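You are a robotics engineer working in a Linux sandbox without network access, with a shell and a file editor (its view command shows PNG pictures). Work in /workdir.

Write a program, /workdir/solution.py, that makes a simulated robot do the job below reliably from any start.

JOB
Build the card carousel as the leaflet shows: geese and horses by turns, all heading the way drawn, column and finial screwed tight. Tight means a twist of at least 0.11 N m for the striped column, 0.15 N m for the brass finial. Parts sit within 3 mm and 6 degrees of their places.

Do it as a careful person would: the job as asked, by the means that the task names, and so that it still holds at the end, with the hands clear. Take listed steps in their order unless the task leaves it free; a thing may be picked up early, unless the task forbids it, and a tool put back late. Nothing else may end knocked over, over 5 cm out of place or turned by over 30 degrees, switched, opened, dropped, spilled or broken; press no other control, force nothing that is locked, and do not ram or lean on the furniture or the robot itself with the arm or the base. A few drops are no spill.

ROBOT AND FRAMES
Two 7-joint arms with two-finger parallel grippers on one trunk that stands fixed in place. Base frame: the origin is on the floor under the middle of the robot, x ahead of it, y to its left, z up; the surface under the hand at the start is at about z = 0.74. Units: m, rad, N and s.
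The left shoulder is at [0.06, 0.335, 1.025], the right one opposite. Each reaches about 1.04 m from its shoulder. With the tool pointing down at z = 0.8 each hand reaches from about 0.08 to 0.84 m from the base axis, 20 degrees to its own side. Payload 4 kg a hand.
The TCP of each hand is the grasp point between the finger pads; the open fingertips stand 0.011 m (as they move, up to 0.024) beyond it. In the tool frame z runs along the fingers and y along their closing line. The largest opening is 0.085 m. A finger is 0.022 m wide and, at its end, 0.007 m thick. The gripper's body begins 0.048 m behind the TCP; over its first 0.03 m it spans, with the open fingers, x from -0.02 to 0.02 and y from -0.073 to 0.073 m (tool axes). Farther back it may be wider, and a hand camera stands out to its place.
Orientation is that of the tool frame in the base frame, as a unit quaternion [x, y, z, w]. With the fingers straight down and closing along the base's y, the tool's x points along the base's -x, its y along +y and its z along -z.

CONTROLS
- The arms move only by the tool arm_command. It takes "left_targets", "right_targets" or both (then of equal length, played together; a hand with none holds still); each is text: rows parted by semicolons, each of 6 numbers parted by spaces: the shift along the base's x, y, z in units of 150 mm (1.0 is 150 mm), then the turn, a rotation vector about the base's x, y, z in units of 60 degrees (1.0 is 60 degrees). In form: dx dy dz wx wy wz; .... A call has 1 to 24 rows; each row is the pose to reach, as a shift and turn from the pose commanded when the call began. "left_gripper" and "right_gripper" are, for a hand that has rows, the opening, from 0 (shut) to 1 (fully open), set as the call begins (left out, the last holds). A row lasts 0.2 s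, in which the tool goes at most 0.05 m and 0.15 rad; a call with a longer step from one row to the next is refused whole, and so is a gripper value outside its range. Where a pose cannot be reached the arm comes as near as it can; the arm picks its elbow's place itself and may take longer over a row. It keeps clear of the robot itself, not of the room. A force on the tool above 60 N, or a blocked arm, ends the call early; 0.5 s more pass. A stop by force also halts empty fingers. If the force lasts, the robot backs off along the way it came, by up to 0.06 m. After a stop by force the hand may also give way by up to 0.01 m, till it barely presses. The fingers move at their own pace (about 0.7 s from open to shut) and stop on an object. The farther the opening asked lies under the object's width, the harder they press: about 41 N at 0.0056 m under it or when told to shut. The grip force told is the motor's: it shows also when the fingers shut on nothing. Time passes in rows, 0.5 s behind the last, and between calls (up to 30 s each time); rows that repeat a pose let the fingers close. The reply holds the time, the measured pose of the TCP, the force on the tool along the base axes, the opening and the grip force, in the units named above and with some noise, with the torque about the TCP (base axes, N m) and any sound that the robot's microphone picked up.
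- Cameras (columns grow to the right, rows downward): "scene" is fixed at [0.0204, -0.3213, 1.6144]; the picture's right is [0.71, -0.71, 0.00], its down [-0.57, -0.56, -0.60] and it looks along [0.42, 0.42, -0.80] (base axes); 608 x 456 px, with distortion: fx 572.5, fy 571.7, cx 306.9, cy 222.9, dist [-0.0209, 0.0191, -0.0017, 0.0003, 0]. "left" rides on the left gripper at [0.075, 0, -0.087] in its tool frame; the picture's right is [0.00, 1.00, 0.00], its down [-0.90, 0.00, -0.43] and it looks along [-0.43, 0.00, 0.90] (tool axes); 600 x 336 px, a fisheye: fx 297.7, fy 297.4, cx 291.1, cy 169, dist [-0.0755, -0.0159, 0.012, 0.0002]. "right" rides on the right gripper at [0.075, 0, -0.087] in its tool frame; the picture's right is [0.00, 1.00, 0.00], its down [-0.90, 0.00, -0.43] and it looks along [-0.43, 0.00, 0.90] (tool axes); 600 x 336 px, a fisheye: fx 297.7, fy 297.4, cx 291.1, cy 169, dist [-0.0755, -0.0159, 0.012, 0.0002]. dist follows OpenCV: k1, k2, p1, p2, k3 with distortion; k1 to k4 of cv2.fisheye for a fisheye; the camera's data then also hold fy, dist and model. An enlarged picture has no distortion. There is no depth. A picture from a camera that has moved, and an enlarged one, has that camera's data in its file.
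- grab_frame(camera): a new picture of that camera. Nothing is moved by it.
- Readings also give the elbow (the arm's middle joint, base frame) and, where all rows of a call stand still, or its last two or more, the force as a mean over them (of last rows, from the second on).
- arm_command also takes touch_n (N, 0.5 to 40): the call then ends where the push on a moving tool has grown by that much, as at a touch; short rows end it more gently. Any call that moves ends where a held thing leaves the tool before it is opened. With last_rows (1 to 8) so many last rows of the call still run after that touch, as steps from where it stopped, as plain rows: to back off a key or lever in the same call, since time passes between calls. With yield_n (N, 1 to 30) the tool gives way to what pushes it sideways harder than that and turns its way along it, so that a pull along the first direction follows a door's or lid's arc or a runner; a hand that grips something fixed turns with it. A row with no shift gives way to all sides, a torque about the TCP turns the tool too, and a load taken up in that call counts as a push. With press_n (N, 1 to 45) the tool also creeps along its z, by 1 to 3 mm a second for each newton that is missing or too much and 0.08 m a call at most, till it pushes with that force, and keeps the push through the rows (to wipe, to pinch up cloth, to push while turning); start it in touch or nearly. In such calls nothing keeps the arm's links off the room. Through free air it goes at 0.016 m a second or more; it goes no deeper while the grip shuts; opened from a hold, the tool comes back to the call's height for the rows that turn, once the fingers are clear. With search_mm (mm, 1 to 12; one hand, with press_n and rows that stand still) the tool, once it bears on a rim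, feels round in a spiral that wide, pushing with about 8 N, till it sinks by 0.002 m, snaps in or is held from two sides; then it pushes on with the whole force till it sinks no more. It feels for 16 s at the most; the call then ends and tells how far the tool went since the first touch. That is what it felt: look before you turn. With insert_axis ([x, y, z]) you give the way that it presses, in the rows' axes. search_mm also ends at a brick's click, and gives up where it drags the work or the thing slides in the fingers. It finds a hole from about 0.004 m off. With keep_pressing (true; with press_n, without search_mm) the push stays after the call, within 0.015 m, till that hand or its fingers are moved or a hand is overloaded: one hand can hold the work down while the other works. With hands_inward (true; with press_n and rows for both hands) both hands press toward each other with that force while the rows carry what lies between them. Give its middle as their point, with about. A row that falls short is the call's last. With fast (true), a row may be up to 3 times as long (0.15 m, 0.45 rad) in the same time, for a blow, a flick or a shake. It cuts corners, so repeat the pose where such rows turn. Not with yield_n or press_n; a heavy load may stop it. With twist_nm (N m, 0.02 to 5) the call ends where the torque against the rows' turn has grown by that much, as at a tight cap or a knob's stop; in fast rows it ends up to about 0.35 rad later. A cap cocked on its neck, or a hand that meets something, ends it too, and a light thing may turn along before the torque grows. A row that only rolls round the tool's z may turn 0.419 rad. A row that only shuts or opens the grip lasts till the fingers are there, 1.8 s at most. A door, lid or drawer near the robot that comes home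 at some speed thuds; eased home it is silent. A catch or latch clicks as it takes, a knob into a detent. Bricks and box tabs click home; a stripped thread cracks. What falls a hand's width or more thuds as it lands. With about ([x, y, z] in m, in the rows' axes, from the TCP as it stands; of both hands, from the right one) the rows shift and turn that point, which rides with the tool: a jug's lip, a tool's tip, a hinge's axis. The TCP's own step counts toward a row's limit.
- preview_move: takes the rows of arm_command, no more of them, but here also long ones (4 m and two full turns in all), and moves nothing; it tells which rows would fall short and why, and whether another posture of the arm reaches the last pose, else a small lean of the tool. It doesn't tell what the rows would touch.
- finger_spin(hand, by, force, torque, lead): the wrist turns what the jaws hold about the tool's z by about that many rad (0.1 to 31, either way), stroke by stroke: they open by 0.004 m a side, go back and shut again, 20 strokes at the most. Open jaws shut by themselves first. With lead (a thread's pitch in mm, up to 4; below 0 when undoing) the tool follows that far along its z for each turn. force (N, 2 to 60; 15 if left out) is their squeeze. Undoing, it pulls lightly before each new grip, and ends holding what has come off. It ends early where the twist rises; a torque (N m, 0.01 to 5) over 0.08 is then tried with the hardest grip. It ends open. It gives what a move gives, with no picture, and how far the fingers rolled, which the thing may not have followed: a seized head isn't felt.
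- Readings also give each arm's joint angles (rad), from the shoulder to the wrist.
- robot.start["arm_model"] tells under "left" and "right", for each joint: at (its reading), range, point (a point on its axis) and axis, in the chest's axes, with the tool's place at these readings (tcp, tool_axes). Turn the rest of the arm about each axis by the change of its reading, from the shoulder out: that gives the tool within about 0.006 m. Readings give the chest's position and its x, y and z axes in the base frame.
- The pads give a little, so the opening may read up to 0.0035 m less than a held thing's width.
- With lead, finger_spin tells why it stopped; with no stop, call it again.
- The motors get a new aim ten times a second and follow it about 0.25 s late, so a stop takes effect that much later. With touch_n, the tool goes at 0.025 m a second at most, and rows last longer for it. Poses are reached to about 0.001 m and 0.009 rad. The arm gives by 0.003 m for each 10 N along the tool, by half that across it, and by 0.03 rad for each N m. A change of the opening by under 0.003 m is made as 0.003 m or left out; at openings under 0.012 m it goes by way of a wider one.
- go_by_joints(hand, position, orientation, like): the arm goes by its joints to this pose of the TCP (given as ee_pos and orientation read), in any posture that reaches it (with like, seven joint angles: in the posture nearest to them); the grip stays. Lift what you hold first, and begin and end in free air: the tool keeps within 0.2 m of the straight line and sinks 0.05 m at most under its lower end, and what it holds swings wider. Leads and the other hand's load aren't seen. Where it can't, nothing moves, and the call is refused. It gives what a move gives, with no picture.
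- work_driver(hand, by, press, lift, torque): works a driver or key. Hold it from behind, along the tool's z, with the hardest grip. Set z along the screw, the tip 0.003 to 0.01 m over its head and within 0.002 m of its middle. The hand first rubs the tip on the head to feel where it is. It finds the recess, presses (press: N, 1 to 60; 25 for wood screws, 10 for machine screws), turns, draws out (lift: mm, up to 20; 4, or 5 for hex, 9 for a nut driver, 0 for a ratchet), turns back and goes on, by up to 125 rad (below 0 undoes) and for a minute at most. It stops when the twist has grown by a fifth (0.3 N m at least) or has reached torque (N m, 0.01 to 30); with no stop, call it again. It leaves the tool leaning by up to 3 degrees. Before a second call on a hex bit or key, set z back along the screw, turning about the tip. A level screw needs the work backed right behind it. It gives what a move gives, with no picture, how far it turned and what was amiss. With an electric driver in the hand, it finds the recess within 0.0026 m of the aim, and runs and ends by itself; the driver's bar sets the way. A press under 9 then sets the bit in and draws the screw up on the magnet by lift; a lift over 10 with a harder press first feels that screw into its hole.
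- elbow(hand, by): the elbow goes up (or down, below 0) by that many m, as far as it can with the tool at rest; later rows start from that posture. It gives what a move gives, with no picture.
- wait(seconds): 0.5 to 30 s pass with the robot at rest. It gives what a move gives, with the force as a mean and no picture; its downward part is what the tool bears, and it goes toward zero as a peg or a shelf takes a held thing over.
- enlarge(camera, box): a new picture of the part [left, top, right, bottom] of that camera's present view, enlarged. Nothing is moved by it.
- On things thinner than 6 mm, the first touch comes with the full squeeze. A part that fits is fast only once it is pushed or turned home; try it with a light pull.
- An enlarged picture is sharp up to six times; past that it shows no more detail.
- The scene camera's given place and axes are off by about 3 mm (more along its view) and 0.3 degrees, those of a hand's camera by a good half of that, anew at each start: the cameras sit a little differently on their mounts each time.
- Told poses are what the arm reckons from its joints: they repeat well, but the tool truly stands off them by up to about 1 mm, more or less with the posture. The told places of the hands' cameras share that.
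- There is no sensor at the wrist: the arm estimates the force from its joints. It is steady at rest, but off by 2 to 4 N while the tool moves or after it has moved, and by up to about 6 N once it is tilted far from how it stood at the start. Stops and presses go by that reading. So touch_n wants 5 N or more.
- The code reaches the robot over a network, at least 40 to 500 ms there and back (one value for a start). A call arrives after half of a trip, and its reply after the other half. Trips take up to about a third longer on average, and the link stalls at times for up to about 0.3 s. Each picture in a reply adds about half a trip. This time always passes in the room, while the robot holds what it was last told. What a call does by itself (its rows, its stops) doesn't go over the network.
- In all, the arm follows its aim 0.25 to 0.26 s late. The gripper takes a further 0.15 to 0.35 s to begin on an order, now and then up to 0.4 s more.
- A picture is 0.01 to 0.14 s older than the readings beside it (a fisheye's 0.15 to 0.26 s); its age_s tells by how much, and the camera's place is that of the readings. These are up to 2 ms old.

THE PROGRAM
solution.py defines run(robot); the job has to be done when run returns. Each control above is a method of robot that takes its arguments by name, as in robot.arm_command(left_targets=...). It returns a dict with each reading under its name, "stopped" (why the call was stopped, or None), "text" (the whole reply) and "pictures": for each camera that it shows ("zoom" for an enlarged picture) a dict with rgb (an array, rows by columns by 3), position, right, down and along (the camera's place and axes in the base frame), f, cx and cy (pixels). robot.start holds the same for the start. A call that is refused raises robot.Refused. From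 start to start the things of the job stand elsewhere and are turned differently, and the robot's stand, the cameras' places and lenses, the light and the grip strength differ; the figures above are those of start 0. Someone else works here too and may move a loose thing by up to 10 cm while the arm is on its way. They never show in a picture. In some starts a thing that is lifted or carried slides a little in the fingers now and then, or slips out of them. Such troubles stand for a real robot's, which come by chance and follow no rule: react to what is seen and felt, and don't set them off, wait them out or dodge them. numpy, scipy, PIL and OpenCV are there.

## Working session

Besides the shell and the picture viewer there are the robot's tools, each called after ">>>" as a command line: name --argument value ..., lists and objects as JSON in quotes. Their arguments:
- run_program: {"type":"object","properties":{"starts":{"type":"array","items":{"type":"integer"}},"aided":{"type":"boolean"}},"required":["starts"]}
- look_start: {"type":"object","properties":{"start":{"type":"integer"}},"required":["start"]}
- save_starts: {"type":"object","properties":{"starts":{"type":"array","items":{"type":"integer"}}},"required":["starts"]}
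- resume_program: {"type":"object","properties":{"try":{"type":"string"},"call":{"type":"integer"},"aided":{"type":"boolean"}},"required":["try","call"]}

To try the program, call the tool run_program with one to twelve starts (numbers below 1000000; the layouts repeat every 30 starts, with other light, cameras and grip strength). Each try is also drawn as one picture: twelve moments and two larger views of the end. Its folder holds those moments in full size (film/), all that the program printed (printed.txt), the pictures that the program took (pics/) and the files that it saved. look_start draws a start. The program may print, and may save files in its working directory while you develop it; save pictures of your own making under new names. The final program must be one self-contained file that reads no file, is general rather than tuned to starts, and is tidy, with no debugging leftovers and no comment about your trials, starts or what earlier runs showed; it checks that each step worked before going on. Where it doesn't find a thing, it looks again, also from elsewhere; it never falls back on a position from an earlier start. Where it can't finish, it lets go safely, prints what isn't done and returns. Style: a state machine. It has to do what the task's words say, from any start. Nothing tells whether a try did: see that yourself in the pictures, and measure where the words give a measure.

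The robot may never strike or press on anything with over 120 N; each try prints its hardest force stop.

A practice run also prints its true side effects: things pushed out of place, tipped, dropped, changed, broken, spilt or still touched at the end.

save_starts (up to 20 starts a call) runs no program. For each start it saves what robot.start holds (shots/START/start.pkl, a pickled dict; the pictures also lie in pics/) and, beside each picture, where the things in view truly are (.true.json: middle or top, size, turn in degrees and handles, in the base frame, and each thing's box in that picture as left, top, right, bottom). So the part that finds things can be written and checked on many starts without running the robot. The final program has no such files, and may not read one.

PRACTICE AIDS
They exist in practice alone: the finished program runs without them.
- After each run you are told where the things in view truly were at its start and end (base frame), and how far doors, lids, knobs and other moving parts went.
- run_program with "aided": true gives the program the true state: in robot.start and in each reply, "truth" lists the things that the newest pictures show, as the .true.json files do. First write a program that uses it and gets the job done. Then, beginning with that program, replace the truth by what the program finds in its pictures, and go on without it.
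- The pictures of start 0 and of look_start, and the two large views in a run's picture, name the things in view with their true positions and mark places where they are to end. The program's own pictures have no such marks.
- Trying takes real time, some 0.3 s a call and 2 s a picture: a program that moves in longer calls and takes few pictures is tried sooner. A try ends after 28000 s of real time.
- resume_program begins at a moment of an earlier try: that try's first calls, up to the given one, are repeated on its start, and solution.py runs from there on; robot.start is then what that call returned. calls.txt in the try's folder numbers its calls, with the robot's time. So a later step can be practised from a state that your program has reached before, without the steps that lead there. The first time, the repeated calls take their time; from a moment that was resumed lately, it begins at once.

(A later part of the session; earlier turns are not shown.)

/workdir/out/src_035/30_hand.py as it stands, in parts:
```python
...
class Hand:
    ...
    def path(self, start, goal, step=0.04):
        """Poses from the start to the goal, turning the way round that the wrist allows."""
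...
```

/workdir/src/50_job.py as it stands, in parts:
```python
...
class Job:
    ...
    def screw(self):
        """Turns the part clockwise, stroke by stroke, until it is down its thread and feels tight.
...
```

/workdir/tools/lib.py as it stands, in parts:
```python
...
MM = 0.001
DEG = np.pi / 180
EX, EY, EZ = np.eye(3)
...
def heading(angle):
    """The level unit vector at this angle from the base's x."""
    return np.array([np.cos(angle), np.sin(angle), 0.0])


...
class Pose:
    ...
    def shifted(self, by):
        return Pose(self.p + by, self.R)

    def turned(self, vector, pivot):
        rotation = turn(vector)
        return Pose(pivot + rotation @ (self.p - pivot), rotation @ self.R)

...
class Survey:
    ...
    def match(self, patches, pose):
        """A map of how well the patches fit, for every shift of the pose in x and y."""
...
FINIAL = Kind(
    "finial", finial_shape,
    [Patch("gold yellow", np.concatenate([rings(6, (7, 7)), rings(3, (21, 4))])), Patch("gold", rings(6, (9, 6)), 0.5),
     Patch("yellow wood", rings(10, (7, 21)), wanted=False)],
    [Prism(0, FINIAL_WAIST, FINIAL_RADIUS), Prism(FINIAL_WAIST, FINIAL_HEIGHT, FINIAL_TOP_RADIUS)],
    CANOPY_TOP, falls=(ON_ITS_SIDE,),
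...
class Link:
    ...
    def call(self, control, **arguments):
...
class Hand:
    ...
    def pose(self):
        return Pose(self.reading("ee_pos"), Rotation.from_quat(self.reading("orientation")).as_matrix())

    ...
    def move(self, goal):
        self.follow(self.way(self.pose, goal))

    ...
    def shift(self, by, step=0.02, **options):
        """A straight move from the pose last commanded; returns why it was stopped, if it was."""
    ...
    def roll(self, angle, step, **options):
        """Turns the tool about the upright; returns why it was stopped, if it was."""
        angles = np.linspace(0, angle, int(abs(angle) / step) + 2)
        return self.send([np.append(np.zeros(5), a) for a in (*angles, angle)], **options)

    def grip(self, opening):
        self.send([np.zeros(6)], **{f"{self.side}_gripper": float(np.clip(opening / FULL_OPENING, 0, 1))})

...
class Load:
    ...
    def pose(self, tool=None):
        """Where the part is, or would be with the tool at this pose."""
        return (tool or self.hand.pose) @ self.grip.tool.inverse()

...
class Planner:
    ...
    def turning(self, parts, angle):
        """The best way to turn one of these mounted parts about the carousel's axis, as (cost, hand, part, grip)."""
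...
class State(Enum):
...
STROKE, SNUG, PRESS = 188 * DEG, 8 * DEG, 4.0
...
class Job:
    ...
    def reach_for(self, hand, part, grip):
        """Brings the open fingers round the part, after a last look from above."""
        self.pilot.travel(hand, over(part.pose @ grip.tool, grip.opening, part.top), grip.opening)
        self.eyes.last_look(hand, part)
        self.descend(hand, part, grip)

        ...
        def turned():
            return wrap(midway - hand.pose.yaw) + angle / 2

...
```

```bash
cd /workdir && grep -n "nial" runs/069_start147/screw.txt | head -16 | cut -c1-260; sed -n '1013,1016p' runs/069_start147/log.txt | cut -c1-100;  sed -n '887,975p' runs/069_start147/log.txt | grep -v "preview \|glance\|JOINTS\|fit_best" | cut -c1-180
```

```text
48:1169 [] [508.2  14.9 998.5] [-1.3  0.3 -0.1]  [('base', [509, 16, 780], -113.0, 0), ('lumn', [509, 16, 865], -60.0, 0), ('nial', [509, 16, 937], -130.0, 0)] [4, 0, 0, 0, 0, 0]
49:1171 [] [508.9  16.  979.6] [-0.6  0.9 -0.1]  [('base', [509, 16, 780], -113.0, 0), ('lumn', [509, 16, 865], -60.0, 0), ('nial', [509, 16, 937], -130.0, 0)] [4, 0, 0, 0, 0, 0]
50:1172 ['touch_n'] [508.9  17.1 949. ] [-0.2  0.3  2.4]  [('base', [509, 16, 780], -113.0, 0), ('lumn', [509, 16, 865], -60.0, 0), ('nial', [509, 16, 937], -130.0, 0)] [4, 0, 0, 0, 0, 0]
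51:1173 ['left_gripper'] [509.1  17.1 949.2] [0.4 0.1 2.5]  [('base', [509, 16, 780], -113.0, 0), ('lumn', [509, 16, 865], -60.0, 0), ('nial', [509, 16, 937], -130.0, 0)] [4, 0, 0, 0, 0, 0]
52:1174 ['press_n'] [507.8  14.6 948.4] [-0.4 -1.4  4.6]  [('base', [508, 16, 780], -113.0, 0), ('lumn', [508, 16, 865], -60.0, 0), ('nial', [508, 16, 937], 41.0, 0)] [1, 4, 1, 20, 1, 0]
53:1175 ['left_gripper'] [507.7  14.6 948.4] [0.  0.4 0.9]  [('base', [508, 16, 780], -113.0, 0), ('lumn', [508, 16, 865], -60.0, 0), ('nial', [508, 16, 937], 41.0, 0)] [1, 4, 1, 20, 1, 0]
54:1176 [] [508.3  16.4 946.5] [0.  0.8 1.1]  [('base', [508, 16, 780], -113.0, 0), ('lumn', [508, 16, 865], -60.0, 0), ('nial', [508, 16, 937], 41.0, 0)] [0, 4, 0, 20, 1, 0]
55:1177 [] [509.4  16.5 949.6] [-0.1  0.4 -0.4]  [('base', [508, 16, 780], -113.0, 0), ('lumn', [508, 16, 865], -60.0, 0), ('nial', [508, 16, 937], 41.0, 0)] [0, 4, 0, 20, 1, 0]
56:1178 ['left_gripper'] [509.   16.5 949.7] [-2.5  0.4 -0.6]  [('base', [509, 16, 781], -113.0, 0), ('lumn', [509, 16, 866], -60.0, 0), ('nial', [509, 16, 937], 41.0, 0)] [0, 4, 0, 20, 0, 0]
57:1179 ['press_n'] [508.2  15.4 949. ] [-1.2 -1.2  4. ]  [('base', [509, 16, 781], -113.0, 0), ('lumn', [509, 16, 866], -60.0, 0), ('nial', [509, 16, 936], -146.0, 0)] [0, 4, 0, 20, 0, 0]
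58:1180 ['left_gripper'] [508.1  15.2 948.9] [0.4 0.3 0.8]  [('base', [509, 16, 780], -113.0, 0), ('lumn', [509, 16, 865], -60.0, 0), ('nial', [509, 16, 936], -146.0, 0)] [0, 4, 0, 20, 0, 0]
59:1181 [] [508.8  16.4 946.5] [0.8 1.1 0.1]  [('base', [509, 16, 780], -113.0, 0), ('lumn', [509, 16, 865], -60.0, 0), ('nial', [509, 16, 936], -146.0, 0)] [0, 4, 0, 20, 0, 0]
60:1182 [] [508.7  16.3 949.2] [-0.3  0.5  0.1]  [('base', [509, 16, 780], -113.0, 0), ('lumn', [509, 16, 865], -60.0, 0), ('nial', [509, 16, 936], -146.0, 0)] [0, 4, 0, 20, 0, 0]
61:1183 ['left_gripper'] [508.7  16.3 949.1] [-0.4  0.6  0.1]  [('base', [509, 16, 780], -113.0, 0), ('lumn', [509, 16, 865], -60.0, 0), ('nial', [509, 16, 936], -146.0, 0)] [0, 4, 0, 20, 0, 0]
62:1184 ['press_n'] [508.6  15.9 948.6] [-0.7 -0.3  2.5]  [('base', [509, 16, 780], -113.0, 0), ('lumn', [509, 16, 865], -60.0, 0), ('nial', [509, 16, 935], 26.0, 0)] [0, 4, 0, 21, 0, 0]
63:1185 ['left_gripper'] [508.9  17.1 946.4] [-0.6  1.1  0.6]  [('base', [509, 16, 780], -113.0, 0), ('lumn', [509, 16, 865], -60.0, 0), ('nial', [509, 16, 935], 26.0, 0)] [0, 4, 0, 21, 0, 0]
[1227 3963s]    truth [('dec', 786, 0), ('goo', 824, 0), ('goo', 824, 0), ('goo', 824, 0), ('hor', 8
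[1232 3973s]    f474_flag_fit_best sup 0.47 p [ 373.1 -227.4  749. ] loc [-1.6 -1.9  0. ] rot [0. 0.
[1232 3973s]    f475_flag_fit_best sup 0.24 p [ 373.  -228.6  749. ] loc [0.4 2.  0. ] rot [  0.    
[1232 3974s]    f476_flag_fit_best sup 0.31 p [ 373.  -228.6  749. ] loc [-1.9 -0.6  0. ] rot [ 0.  
[1086 3452s]    truth [('dec', 786, 0), ('goo', 824, 4), ('goo', 824, 0), ('goo', 824, 0), ('hor', 824, 1), ('hor', 824, 0), ('hor', 824, 0)]
[1090 3473s]    f449_finial_fit_freely sup 0.30 p [429.4 -43.8 911.9] loc [ 0.4 -0.2  0.5] rot [-1.2 -2.3 -0. ] TRUE d[ -73.  -67. -150.] tilt 90 yaw 77.0 (est lean 94.0 yaw -268)
[1094 3492s]    f456_finial_fit_freely sup 0.86 p [368.  -99.3 760.1] loc [-0.  0.  0.] rot [ 0. -0. -0.] TRUE d[ 1. -1.  1.] tilt 90 yaw 77.0 (est lean 89.5 yaw -193)
[1094 3492s] == PICK finial 10 t=3248 previews 633
[1095 3501s]    plan 3.25 w24 o36 left z [-0.01, 0.0, -1.0] x [0.97, -0.23, -0.01]
[1096 3502s]       l {'left_gripper': 0.4235294117647059} p [ 379.9  560.  1050. ] F [0.5 0.1 0.4] Tz -0.17 w 35.5 g 0   
[1098 3506s]    f457_finial_last_look sup 0.92 p [369.4 -99.8 760. ] loc [-0.   0.1 -1.5] rot [ 0.1 -0.  -0. ] TRUE d[-0. -0.  1.] tilt 90 yaw 77.0 (est lean 89.5 yaw -194)
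[1100 3508s]       l {'touch_n': 10} p [357.1 -95.8 775.4] F [ 0.9 -0.3  0. ] Tz -0.09 w 35.5 g 0   
[1101 3510s]       l {'left_gripper': 0.0} p [357.1 -96.  775.8] F [ 0.6 -0.6  0.7] Tz -0.09 w 23.5 g 39   
[1102 3516s] == RELAY finial 10 t=3275 previews 639
[1106 3526s]    f458_finial_measure_load sup 1.00 p [586.5 167.4 787.3] loc [ 0.5 -0.   0.6] rot [ 0.   0.8 -0.6] TRUE d[ 0. -0.  1.] tilt 91 yaw 84.0 (est lean 90.7 yaw -180)
[1108 3529s]       l {'touch_n': 9} p [574.  166.8 789. ] F [-0.7 -0.3 -0.6] Tz -0.08 w 23.5 g 39   
[1110 3531s]       l {'touch_n': 9} p [573.8 166.7 783.7] F [1.1 1.6 0. ] Tz -0.06 w 23.5 g 38   
[1112 3535s]       l {'touch_n': 6} p [574.8 166.9 775.7] F [-0.4 -0.3  2.7] Tz -0.02 w 23.5 g 39   
[1113 3538s]       l {'left_gripper': 0.4235294117647059} p [574.5 167.1 774.3] F [-0.7 -0.2  1.6] Tz -0.09 w 35.5 g 0   
[1114 3539s] == FIND finial 10 t=3293 previews 641
[1114 3539s]    truth [('dec', 786, 0), ('goo', 824, 4), ('goo', 824, 0), ('goo', 824, 0), ('hor', 824, 0), ('hor', 824, 0), ('hor', 824, 0)]
[1118 3546s]    f460_finial_fit_freely sup 0.85 p [588. 166. 760.] loc [0. 0. 0.] rot [ 0. -0.  0.] TRUE d[-0.  0.  1.] tilt 90 yaw 91.0 (est lean 90.1 yaw -179)
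[1118 3546s] == PICK finial 10 t=3302 previews 645
[1119 3551s]    plan 2.12 w24 o36 right z [0.71, 0.01, -0.71] x [0.71, 0.01, 0.71]
[1120 3552s]       r {'right_gripper': 0.4235294117647059} p [ 380.  -559.6 1050. ] F [-1.5  0.2 -0.3] Tz 0.27 w 36.0 g 0   
[1123 3558s]    f461_finial_last_look sup 0.94 p [587.2 166.4 760. ] loc [-0.  -0.3  0.8] rot [-0.1  0.  -0. ] TRUE d[ 0. -0.  1.] tilt 90 yaw 91.0 (est lean 90.1 yaw -179)
[1125 3560s]       r {'touch_n': 10} p [560.9 166.2 775.8] F [-1.6  4.1 -0.4] Tz -0.35 w 36.0 g 0   
[1126 3562s]       r {'right_gripper': 0.0} p [561.  166.2 776.1] F [-1.4  4.  -0.4] Tz -0.33 w 23.5 g 39   
[1127 3566s] == RELAY finial 10 t=3327 previews 649
[1131 3578s]    f462_finial_measure_load sup 1.00 p [361.9 -42.8 772.6] loc [ 0.1 -0.2 -0.3] rot [-0.2  0.4 -0.2] TRUE d[ 1. -1. -0.] tilt 0 yaw 110.0 (est lean 0.3 yaw -240)
[1133 3581s]       r {'touch_n': 9} p [371.8 -57.2 786.5] F [-0.9  0.2  1.2] Tz 0.30 w 23.5 g 39   
[1135 3583s]       r {'touch_n': 9} p [372.  -57.6 780.9] F [-0.4  0.8  1.8] Tz 0.40 w 23.5 g 39   
[1137 3588s]       r {'touch_n': 6} p [371.9 -57.5 775.4] F [-0.6  0.   2.4] Tz 0.34 w 23.5 g 39 stopped in row 8 (right hand): the force on the tool changed by as much as was aske
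[1138 3591s]       r {'right_gripper': 0.4235294117647059} p [371.9 -57.5 775.4] F [-0.5  0.2  2. ] Tz 0.36 w 36.0 g 0   
[1139 3592s] == FIND finial 10 t=3348 previews 651
[1139 3592s]    truth [('dec', 786, 0), ('goo', 824, 4), ('goo', 824, 0), ('goo', 824, 0), ('hor', 824, 0), ('hor', 824, 0), ('hor', 824, 0)]
[1144 3601s]    f465_finial_fit_freely sup 0.88 p [362.5 -43.7 747.4] loc [-0. -0.  0.] rot [ 0. -0.  0.] TRUE d[ 2. -0.  1.] tilt 0 yaw 110.0 (est lean 0.3 yaw -240)
[1144 3601s] == PICK finial 10 t=3359 previews 655
[1146 3609s]       r {'hand': 'right'} p [ 380.2 -559.7 1050.4] F [-1.   0.  -0.2] Tz 0.12 w 36.0 g 0   
[1146 3609s]    plan 0.33 w24 o36 left z [-0.01, 0.0, -1.0] x [-0.5, -0.87, 0.0]
[1149 3614s]    f466_finial_last_look sup 0.91 p [364.6 -43.6 747.4] loc [-1.1 -1.9  0. ] rot [0. 0. 0.] TRUE d[ 0. -0.  1.] tilt 0 yaw 110.0 (est lean 0.3 yaw -240)
[1151 3616s]       l {'touch_n': 10} p [365.1 -43.1 773.9] F [-1.1  1.5  1.1] Tz -0.05 w 35.5 g 0   
[1152 3618s]       l {'left_gripper': 0.0} p [365.1 -43.2 773.9] F [-1.2  1.5  1.2] Tz -0.04 w 24.0 g 39   
[1153 3621s] == MOUNT finial 10 t=3386 previews 659
[1156 3629s]    f467_finial_locate_carousel sup 0.97 p [508.6  15.7 872. ] loc [0.2 2.  0. ] rot [0. 0. 0.] 
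[1157 3630s]    f468_finial_measure_mouth sup 0.91 p [508.2  15.2 930.5] loc [ 0.6 -0.1  0. ] rot [0. 0. 0.] 
[1159 3634s]    f469_finial_measure_load sup 0.98 p [507.6  15.3 955.8] loc [ 0.  -0.   0.1] rot [0.1 0.3 0. ] TRUE d[ 0. -0.  2.] tilt 0 yaw -130.0 (est lean 0.4 yaw -120)
[1161 3637s]       l {'touch_n': 9} p [507.3  14.9 963.9] F [-0.5  0.4  0.6] Tz 0.06 w 24.0 g 39   
[1163 3639s]       l {'touch_n': 9} p [507.6  15.3 959.1] F [-0.1  2.   0.9] Tz -0.25 w 24.0 g 39   
[1165 3645s]       l {'touch_n': 6} p [507.5  14.9 953.7] F [-1.4 -0.3 -0.6] Tz -0.03 w 24.0 g 39 stopped in row 9 (left hand): the force on the tool changed by as much as was aske
[1166 3650s]       l {'touch_n': 8} p [507.4  15.5 948.6] F [0.  1.3 4.1] Tz -0.02 w 24.0 g 39   
[1167 3653s]       l {'left_gripper': 0.4235294117647059} p [507.5  15.4 946.3] F [-0.9  0.4  0.9] Tz -0.03 w 36.0 g 0   
[1168 3655s] == SCREW finial 10 t=3410 previews 663
[1170 3659s]    f470_finial_last_look sup 0.76 p [508.8  16.3 923.5] loc [-1.2  0.   0. ] rot [0. 0. 0.] TRUE d[ 0. -0.  0.] tilt 0 yaw -130.0 (est lean 0.0 yaw -120)
[1172 3661s]       l {'touch_n': 10} p [508.9  17.1 949. ] F [-0.2  0.3  2.4] Tz -0.09 w 36.0 g 0   [('l base', -113.0), ('column', -60.0), ('finial', -130.0)]
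[1173 3664s]       l {'left_gripper': 0.0} p [509.1  17.1 949.2] F [0.4 0.1 2.5] Tz -0.08 w 23.5 g 39   [('l base', -113.0), ('column', -60.0), ('finial', -130.0)]
```

```bash
cd /workdir && sed -n '250,262p' runs/069_start147/log.txt | cut -c1-250; grep -n "goose_fit_best" runs/069_start147/log.txt | awk '$5>0.5' | cut -c1-200 | sed -n 1,30p; ls runs/069_start147/film | head -20
```

```text
[356 844s] !! TROUBLE the left arm did not get through: the held thing left the tool (injected)
[356 844s] == RECOVER goose 5 t=824 previews 175
[357 845s]       l {'left_gripper': 0.1411764705882353} p [501.9 -45.  933.9] F [ 0.3 -1.   0.6] Tz 0.08 w 12.0 g 0   
[358 846s] == SURVEY goose 5 t=828 previews 175
[361 852s]       l {'left_gripper': 1.0} p [ 348.2  146.8 1032.4] F [-0.1 -1.8  0.9] Tz -0.18 w 85.2 g 0   
[370 865s]       l {'hand': 'left'} p [ 379.9  560.1 1050.6] F [-0.6 -0.4  0.7] Tz -0.21 w 85.2 g 0   
[370 865s]       JOINTS left go_by_joints [-0.63, 0.22, -0.01, 1.6, 0.0, 1.33, 0.79]
[372 868s]       r {'right_gripper': 1.0} p [ 348.7 -192.6 1032.3] F [-0.6  1.4  0.9] Tz 0.08 w 85.2 g 0   
[379 876s]    TRUTH [([0.456, 0.02, 0.824], -96.0, 0), ([0.506, -0.043, 0.834], 24.0, 1), ([0.538, 0.057, 0.824], 143.0, 0), ([0.507, -0.043, 0.834], 24.0, 0)]
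[379 889s]    mat [453.  17. 749.] 0 leaflet [711.  37. 740.] -2 base [507.  17. 780.]; goose [457.  25. 813.]; horse [ 563. -137.  801.]; horse [ 485. -213.  801.]; horse [ 483. -289.  801.]; canopy [577. 283. 773.]; finial [ 399. -113.  762.]; flag
[379 889s] == FIND goose 5 t=870 previews 192
[379 889s]    truth [('dec', 786, 0), ('goo', 824, 0), ('goo', 834, 0), ('goo', 824, 0)]
[386 913s]    f071_goose_fit_best sup 0.25 p [477.4 -32.  818. ] loc [17.  29.9  0.5] rot [ 24.7  -5.9 -35.1] TRUE d[-12.   2.   7.] tilt 0 yaw -96.0 (est lean 90.6 yaw -78)
180:[265 619s]    f050_goose_fit_best sup 0.89 p [ 483.3 -139.8  750.4] loc [0.8 0.3 0. ] rot [0.  0.  0.4] TRUE d[-0. -0.  0.] tilt 0 yaw -89.0 (est lean 0.0 yaw -90)
205:[297 696s]    f059_goose_fit_best sup 0.95 p [ 562.6 -213.6  750.4] loc [ 0.6 -2.4  0. ] rot [0.  0.  0.7] TRUE d[ 1. -0.  0.] tilt 0 yaw -89.0 (est lean 0.0 yaw -89)
238:[340 798s]    f068_goose_fit_best sup 0.93 p [ 563.2 -288.7  750.4] loc [-0.  -1.8  0. ] rot [ 0.   0.  10.6] TRUE d[ 2. -0.  0.] tilt 0 yaw -89.0 (est lean 0.0 yaw -89)
290:[414 1069s]    f099_goose_fit_best sup 0.76 p [ 563.  -139.   750.4] loc [4.3 1.3 0. ] rot [ 0.   0.  -9.8] TRUE d[-56.  96.  33.] tilt 0 yaw 24.0 (est lean 0.0 yaw -90)
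433:[520 1656s]    f224_goose_fit_best sup 0.53 p [721.3  89.1 738.9] loc [ -9.7 -10.9  -4.3] rot [-10.8  10.4 -29.5] TRUE d[-178.   16.   70.] tilt 0 yaw 143.0 (est lean 72.7 yaw -92)
434:[520 1659s]    f225_goose_fit_best sup 0.54 p [721.1  86.  741.5] loc [-1.4  0.6  3.7] rot [-0.1  2.   0.1] TRUE d[-178.   19.   69.] tilt 0 yaw 143.0 (est lean 74.6 yaw -92)
459:[536 1766s]    f250_goose_fit_best sup 0.67 p [ 563.2 -138.7  750.4] loc [1.7 6.2 0. ] rot [0.  0.  0.4] TRUE d[-56.  96.  33.] tilt 0 yaw 24.0 (est lean 0.0 yaw -90)
460:[536 1767s]    f251_goose_fit_best sup 0.52 p [ 564.3 -138.9  750.4] loc [-1.9 -7.3  0. ] rot [ 0.   0.  16.5] TRUE d[-57.  96.  33.] tilt 0 yaw 24.0 (est lean 0.0 yaw -253)
465:[536 1777s]    f256_goose_fit_best sup 0.74 p [ 562.9 -138.5  749.4] loc [ 1.5  5.9 -1. ] rot [-0.1  0.2  0.4] TRUE d[-56.  96.  34.] tilt 0 yaw 24.0 (est lean 0.2 yaw -90)
467:[541 1798s]    f258_goose_fit_best sup 0.75 p [ 483.6 -214.5  750.4] loc [1.5 2.6 0. ] rot [0.  0.  0.4] TRUE d[ 23. 172.  33.] tilt 0 yaw 24.0 (est lean 0.0 yaw -90)
531:[598 2092s]    f313_goose_fit_best sup 0.85 p [456.3  20.9 773.2] loc [-2.8 -1.6 11.7] rot [-4.1  8.7 -4.5] TRUE d[-0. -1.  0.] tilt 0 yaw -96.0 (est lean 0.2 yaw -96)
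720:[849 2773s]    f393_goose_fit_best sup 0.81 p [514.8 -61.9 768.8] loc [-7.8 10.3 -1.1] rot [10.9  3.7 22. ] TRUE d[ 2. -1. -0.] tilt 100 yaw 80.0 (est lean 99.9 yaw -164)
739:[887 2868s]    f396_goose_fit_best sup 0.78 p [ 534.1 -154.3  749.8] loc [ 0.1  8.7 -2. ] rot [-0.  -1.9 -0.3] TRUE d[ 1. -1.  0.] tilt 90 yaw -24.0 (est lean 90.0 yaw -121)
752:[903 2933s]    f399_goose_fit_best sup 0.91 p [ 535.2 -154.7  750.2] loc [ 1.2 -0.4  0.1] rot [-0.   0.2  0.1] TRUE d[-0. -0. -0.] tilt 90 yaw -24.0 (est lean 90.1 yaw -142)
764:[919 2996s]    f402_goose_fit_best sup 0.76 p [ 535.4 -154.4  750.2] loc [0.1 0.  0.3] rot [ 0.  -0.   0.1] TRUE d[-0. -1. -0.] tilt 90 yaw -24.0 (est lean 90.0 yaw -168)
776:[935 3060s]    f405_goose_fit_best sup 0.91 p [ 535.4 -154.8  751.1] loc [ 0.1 -0.9 -0.4] rot [-0.1  0.  -0. ] TRUE d[-0. -0. -1.] tilt 90 yaw -24.0 (est lean 90.2 yaw -193)
803:[969 3160s]    f409_goose_fit_best sup 0.79 p [307.9  90.7 750. ] loc [-0.1  2.5  0.2] rot [-0.3  0.1 -1.4] TRUE d[2. 0. 0.] tilt 90 yaw -150.0 (est lean 90.3 yaw -252)
815:[983 3224s]    f412_goose_fit_best sup 0.75 p [308.4  90.6 750.8] loc [-0.4 -0.8  0.3] rot [ 0.3 -0.1  0.9] TRUE d[ 1.  0. -1.] tilt 90 yaw -150.0 (est lean 90.0 yaw -236)
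00_0s.png
01_82s.png
02_171s.png
03_340s.png
04_652s.png
05_898s.png
06_1252s.png
07_1720s.png
08_2368s.png
09_2771s.png
10_3239s.png
11_3717s.png
```

```bash
cd /workdir && cat > tools/jolt.py <<'E'
import sys,glob,re,ast
for f in sorted(glob.glob('runs/06[0-9]*/screw.txt')+glob.glob('runs/07[0-9]*/screw.txt')):
    if len(sys.argv)>1 and not any(a in f for a in sys.argv[1:]): continue
    L=[l for l in open(f) if "'nial'" in l]; out=[]; last=None; k=0
    for l in L:
        m=re.match(r"(\d+) (\[.*?\]) \[(.*?)\] \[(.*?)\]\s+(\[\(.*\)\]) (\[.*\])",l)
        if not m: continue
        tl=ast.literal_eval(m[6]); th=ast.literal_eval(m[5]); kind=m[2][2:7]
        if kind=='press': k+=1
        key=sorted(tl)
        if last is not None and len(key)==len(last) and sum(abs(a-b) for a,b in zip(key,last))>=2: out.append('%s#%d:%s'%(kind or 'move',k,''.join('%d,'%t for t in tl if t)))
        last=key
    print(f[5:18],len(L),k,out)
E
python tools/jolt.py; sed -n 1,241p src/30_hand.py | grep -n "def roll" -A16; grep -n "def send" -A26 src/30_hand.py
```

```text
068_start132/ 0 0 []
069_start125/ 51 14 []
069_start129/ 52 14 []
069_start145/ 0 0 []
069_start146/ 50 13 []
069_start147/ 52 15 ['press#1:1,4,1,20,1,', 'move#1:4,20,1,', 'press#15:4,90,', 'move#15:1,90,']
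069_start174/ 52 13 []
193:    def roll(self, angle, step, **options):
194-        """Turns the tool about the upright; returns why it was stopped, if it was."""
195-        angles = np.linspace(0, angle, int(abs(angle) / step) + 2)
196-        return self.send([np.append(np.zeros(5), a) for a in (*angles, angle)], **options)
197-
198-    def grip(self, opening):
199-        self.send([np.zeros(6)], **{f"{self.side}_gripper": float(np.clip(opening / FULL_OPENING, 0, 1))})
200-
201-    def holds(self, grip):
202-        return max(grip.width - 4 * MM, 1.5 * MM) < self.width < grip.width + 3 * MM
203-
204-    def glance(self):
205-        """A whole picture."""
206-        return View(self.link.call("grab_frame", camera=self.side)["pictures"][self.side], self.mount_error)
207-
208-    def look(self, point, radius):
209-        """An enlarged picture of what lies within the radius about the point, without the fingers."""
153:    def send(self, rows, **options):
154-        """Rows of shifts and turns from the pose last commanded; returns why they were stopped, if they were."""
155-        reply = self.link.call("arm_command", **self.targets(rows), **options)
156-        self.astray = self.astray or "out of reach" in reply["text"]
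157-        return reply["stopped"]
158-
159-    def follow(self, way, step=0.04):
160-        poses = thinned(way, step, 0.12) + [way[-1]]
161-        for k in range(0, len(poses), 24):
162-            stopped = self.send(self.rows(poses[k:k + 24]))
163-            if stopped or self.astray:
164-                raise Trouble(f"the {self.side} arm did not get through: {stopped or 'out of reach'}")
165-
166-    def move(self, goal):
167-        self.follow(self.way(self.pose, goal))
168-
169-    def settle(self):
170-        """Brings the commanded pose back to where the arm is, after it fell short."""
171-        if self.astray:
172-            self.astray = False
173-            self.swing(self.pose, self.joints)
174-
175-    def swing(self, goal, like):
176-        """Goes by the joints, in the posture nearest to these angles; returns whether the robot took the order."""
177-        try:
178-            self.link.call("go_by_joints", hand=self.side, position=goal.p.tolist(), like=like.tolist(),
179-                           orientation=Rotation.from_matrix(goal.R).as_quat().tolist())
```

```bash
cd /workdir && ls runs/*/screw.txt | head -30; tail -3 runs/066_start143/screw.txt | cut -c1-250; sed -n 1,152p src/30_hand.py | grep -v "^$" | sed -n 1,140p
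```

```text
runs/068_start132/screw.txt
runs/069_start125/screw.txt
runs/069_start129/screw.txt
runs/069_start145/screw.txt
runs/069_start146/screw.txt
runs/069_start147/screw.txt
runs/069_start174/screw.txt
# ---------------------------------------------------------------- the hands
def finger_surfaces(opening):
    """Points on each of the two fingers, in the tool's axes."""
    heights = np.arange(0, 50, 7) * MM
    thickness = np.interp(heights, millimetres(0, 15, 22, 45), millimetres(7, 8, 15, 28))
    half_width = np.interp(heights, millimetres(25, 60), millimetres(11, 20))
    finger = np.array([(x * half, opening / 2 + y, fingertip_reach(opening) - height)
                       for height, thick, half in zip(heights, thickness, half_width)
                       for x in np.linspace(-1, 1, 5) for y in (0, thick)])
    return finger, finger * [1, -1, 1]
def hand_solids(opening):
    """A gripper behind its fingers, its camera and its wrist, in the tool's axes."""
    links = [Prism(z, z, half=(15 * MM, shut + (73 * MM - shut) * opening / FULL_OPENING))
             for z, shut in millimetres((-37, 40), (-48, 50), (-62, 62), (-78, 62))]
    boxes = [Prism(low, high, half=half, x=x) for low, high, x, *half in millimetres(
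        (-78, -37, 0, 20, 38), (-120, -80, -43, 13, 18), (-126, -80, 68, 32, 16), (-180, -140, 58, 25, 46))]
    return links + boxes + [Prism(-240 * MM, -78 * MM, 39 * MM), Prism(-360 * MM, -240 * MM, 60 * MM)]
@lru_cache(maxsize=64)
def hand_surface(opening):
    behind = [solid.surface(np.clip(-solid.high / 8, 8 * MM, 25 * MM)) for solid in hand_solids(opening)]
    return np.concatenate([*finger_surfaces(opening), *behind])
def lean_and_spin(pose):
    """A tool's axes as its yaw with the fingers down, and the level rotation vector that then leans it."""
    leaning = turn_onto(-EZ, pose.R[:, 2])
    return turn_vector(leaning), bearing(leaning.T @ pose.R[:, 1]) - np.pi / 2
def way_out(tool):
    """The steepest direction in which open fingers leave a thing without brushing it, scaled to a rise of 1."""
    closing = tool.R[:, 1]
    return (EZ - closing[2] * closing) / (1 - closing[2] ** 2)
def thinned(way, step, angle):
    """Of stacked poses close together, those after the first that lie about a step or an angle apart."""
    strides = np.maximum(np.linalg.norm(np.diff(way.p, axis=0), axis=1) / step, turn_between(way[1:], way[:-1]) / angle)
    covered = np.cumsum(strides)
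    marks = np.linspace(0, covered[-1], int(covered[-1]) + 2)[1:-1]
    return [way[k + 1] for k in np.searchsorted(covered, marks)] + [way[-1]]
class Link:
    """The robot and its newest readings."""
    def __init__(self, robot):
        self.robot = robot
        self.readings = robot.start
    def call(self, control, **arguments):
        try:
            reply = getattr(self.robot, control)(**arguments)
        except self.robot.Refused as refusal:
            raise Trouble(f"{control} was refused: {refusal}") from None
        if "t" in reply:
            self.readings = reply
        return reply
class Hand:
    """One arm, its gripper and its camera."""
    def __init__(self, link, side):
        self.link, self.side = link, side
        self.sense = 1 if side == "left" else -1
        self.lens = link.robot.start["pictures"][side]
        self.mount_error = np.zeros(6)
        self.astray = False  # whether it has fallen short of its commanded pose
        self.rest = Pose([0.38, 0.56 * self.sense, 1.05], tool_axes(170 * DEG * self.sense))
    def reading(self, name):
        return np.array(self.link.readings[f"{self.side}_{name}"])
    @property
    def pose(self):
        return Pose(self.reading("ee_pos"), Rotation.from_quat(self.reading("orientation")).as_matrix())
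    @property
    def width(self):
        return float(self.reading("width"))
    @property
    def joints(self):
        return self.reading("joint angles")
    def posture(self, pose):
        """With the elbow up: the arm's stretch, and the wrist's swivel, bend and roll at this pose."""
        z = pose.R[..., 2]
        span = pose.p - WRIST_TO_TCP * z - SHOULDER[self.side]
        stretch, side = np.linalg.norm(span, axis=-1), unit(np.cross(EZ, span))
        cosine = np.clip((UPPER_ARM ** 2 + stretch ** 2 - FOREARM ** 2) / (2 * UPPER_ARM * stretch), -1, 1)[..., None]
        forearm = unit(span - UPPER_ARM * (cosine * unit(span) + np.sqrt(1 - cosine ** 2) * np.cross(unit(span), side)))
        hinge = unit(np.cross(forearm, z))
        return (stretch, angle_about(forearm, side, hinge), np.arccos(dot(forearm, z)),
                angle_about(z, hinge, -pose.R[..., 1]))
    def strain(self, pose):
        """How awkward a pose is for the arm; up to 1 it is likely to be reached."""
        stretch, swivel, bend, roll = self.posture(pose)
        return np.max(np.abs([(stretch - 0.5) / 0.22, swivel / 2.0, (bend - 1.1) / 0.85, roll / 3.3]), axis=0)
    def effort(self, pose, limit=1.0):
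        """The cost of a pose in a plan; it grows with the strain, and as the wrist nears the trunk."""
        strain, wrist = self.strain(pose), pose.p - WRIST_TO_TCP * pose.R[..., 2]
        off_trunk = np.hypot(np.maximum(wrist[..., 0], 0), np.maximum(self.sense * wrist[..., 1] + 0.05, 0))
        return np.where(strain > limit, np.inf, strain ** 4 + 15 * np.maximum(0.3 - off_trunk, 0))
    def way(self, start, goal, bow=np.zeros(3), straighten=0.0):
        """Stacked poses from the start to the goal, turning the way round that the wrist allows.
        Midway they lie off the straight line by the bow, and lose that share of their lean.
        """
        share = np.linspace(0, 1, 400)[:, None]
        bulge = np.sin(np.pi * share)
        (lean, spin), (last_lean, last_spin) = lean_and_spin(start), lean_and_spin(goal)
        leans = turns((lean + share * (last_lean - lean)) * (1 - straighten * bulge))
        for swing in sorted(wrap(last_spin - spin) + 2 * np.pi * np.array([-1, 0, 1]), key=abs)[:2]:
            way = Pose(start.p + share * (goal.p - start.p) + bulge * bow,
                       leans @ turns((spin + share * swing) * EZ) @ tool_axes(0))
            rolls = np.unwrap(np.append(self.sense * self.joints[6], self.posture(way)[3]))
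            if abs(swing) < 5 * DEG or abs(rolls[-1]) < np.pi + (0.3 if abs(swing) < 20 * DEG else 0):
                break
        return way
    def rows(self, poses):
        """The shifts and turns that lead from the present pose through these, also beyond half a turn."""
        here, turned, rows = self.pose, np.zeros(3), []
        for pose in poses:
            short = turn_vector(pose.R @ here.R.T)
            turned = min(short, short - 2 * np.pi * unit(short + 1e-12), key=lambda v: np.linalg.norm(v - turned))
            rows.append(np.append(pose.p - here.p, turned))
        return rows
    def targets(self, rows):
        units = np.repeat([0.15, 60 * DEG], 3)
        return {f"{self.side}_targets": ";".join(" ".join(f"{v:.6f}" for v in row / units) for row in rows)}
    def can_follow(self, way, *onward):
        """Asks the robot whether the arm gets to this way, along it, and from there to the onward poses."""
        poses = [way[0]] + thinned(way, 0.06, 0.25)
        kept = np.unique(np.linspace(0, len(poses) - 1, 24 - len(onward)).round().astype(int))
        reply = self.link.call("preview_move", **self.targets(self.rows([poses[k] for k in kept] + list(onward))))
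        return "fall short" not in reply["text"]tail: cannot open 'runs/066_start143/screw.txt' for reading: No such file or directory
```

```bash
cd /workdir; cat > tools/exp_jolt.py <<'E'
import devhook,os,json
from lib import *
def install(j):
    screw0=Job.screw
    def screw(s):
        if s.part.kind is not FINIAL: return screw0(s)
        try: experiment(s)
        except Trouble as t: print('exp',t)
        return State.DONE
    Job.screw=screw
def experiment(j):
    rnd=np.random.default_rng(int(os.getcwd().split('_start')[-1]))
    part=j.part; _,hand,_,grip=j.planner.turning([part],-STROKE-2*SNUG)
    j.reach_for(hand,part,grip); start=part.pose@grip.tool
    def note(cycle,variant,what,off):
        r=j.link.readings; T=r.get('truth') or []
        get=lambda n:[t for t in T if t['name'].endswith(n)]
        rec=dict(c=cycle,v=variant,w=what,off=(off*1000).round(2).tolist(),p=(hand.pose.p*1000).round(1).tolist(),yaw=round(hand.pose.yaw/DEG),F=r[hand.side+'_ft_force'],wd=round(hand.width*1000,1),
                 st=(r['stopped'] or '')[:60],heard=[l for l in r['text'].split('\n') if l.startswith('heard')],
                 **{n:[(t['centre'],t['yaw'],t['tilt']) for t in get(n)] for n in('base','deck','finial','goose','horse','canopy')})
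        with open('jolt.jsonl','a') as f: print(json.dumps(rec),file=f)
    def offset(): return rnd.choice([0,1,2,2.5])*MM*heading(rnd.uniform(0,2*np.pi))
    def goto(pose): hand.move(pose)
    A=40*DEG; start=start.turned(-60*DEG*EZ,start.p)
    hand.roll(-60*DEG,0.4); goto(start); note(-1,'','begin',0*EZ)
    for c in range(54):
        v=('regrip','held','spin')[c%3]; off=offset(); n=lambda w:note(c,v,w,off)
        if v=='held':
            hand.grip(0); n('close0'); hand.roll(20*DEG,0.16); hand.shift(3*MM*EZ,1.3*MM); n('lift')
            hand.shift(off*0.6-7*MM*EZ,1.3*MM,touch_n=8); n('lower'); hand.roll(-A,0.06,press_n=4); n('ENGAGE'); hand.grip(grip.opening); n('open')
        elif v=='regrip':
            goto(start.shifted(off)); hand.grip(0); n('close'); hand.roll(-A,0.16,press_n=4); n('ENGAGE'); hand.grip(grip.opening); n('open')
        else:
            goto(start.shifted(off)); j.link.call('finger_spin',hand=hand.side,by=float(A),force=3,lead=1.5); n('ENGAGE'); hand.grip(grip.opening); n('open')
        goto(start.turned(-A*EZ,start.p)); hand.grip(0); n('close1'); hand.roll(A+25*DEG,0.16); n('undo'); hand.shift(3*MM*EZ,1.3*MM); n('lift')
        hand.shift(-7*MM*EZ,1.3*MM,touch_n=8); n('lower'); hand.grip(grip.opening); n('open1'); goto(start)
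    start=part.pose@grip.tool; hand.roll(60*DEG,0.4); goto(start)
    hand.grip(0); hand.roll(-STROKE,0.16,press_n=4); hand.grip(grip.opening); hand.roll(STROKE,0.4); note(99,'mid','in',0*EZ)
    for c in range(100,116):
        off=offset(); n=lambda w:note(c,'mid',w,off)
        goto(start.shifted(off)); hand.grip(0); n('close'); hand.roll(-STROKE,0.16,press_n=4); n('down'); hand.grip(grip.opening); n('open')
        hand.grip(0); n('close1'); hand.roll(STROKE,0.16,press_n=4); n('up'); hand.grip(grip.opening); n('open1')
E
bash tools/sol.sh "" "sum(j.troubles.values())>6" "import exp_jolt; exp_jolt.install(j); devhook.G['pics']=False"; python -c "
import sys; sys.path.insert(0,'tools'); import exp_jolt"; grep -n "def shift" -A6 src/30_hand.py; grep -n "def turned" -A4 src/00_head.py
```

```text
184:    def shift(self, by, step=0.02, **options):
185-        """A straight move from the pose last commanded; returns why it was stopped, if it was."""
186-        count = int(np.linalg.norm(by) / step) + 1
187-        for rows in np.array_split(np.tile(np.append(by / count, np.zeros(3)), (count, 1)), -(-count // 24)):
188-            stopped = self.send(np.cumsum(rows, axis=0), **options)
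189-            if stopped:
190-                return stopped
169:    def turned(self, vector, pivot):
170-        rotation = turn(vector)
171-        return Pose(pivot + rotation @ (self.p - pivot), rotation @ self.R)
172-
173-    def nudged(self, six):
```

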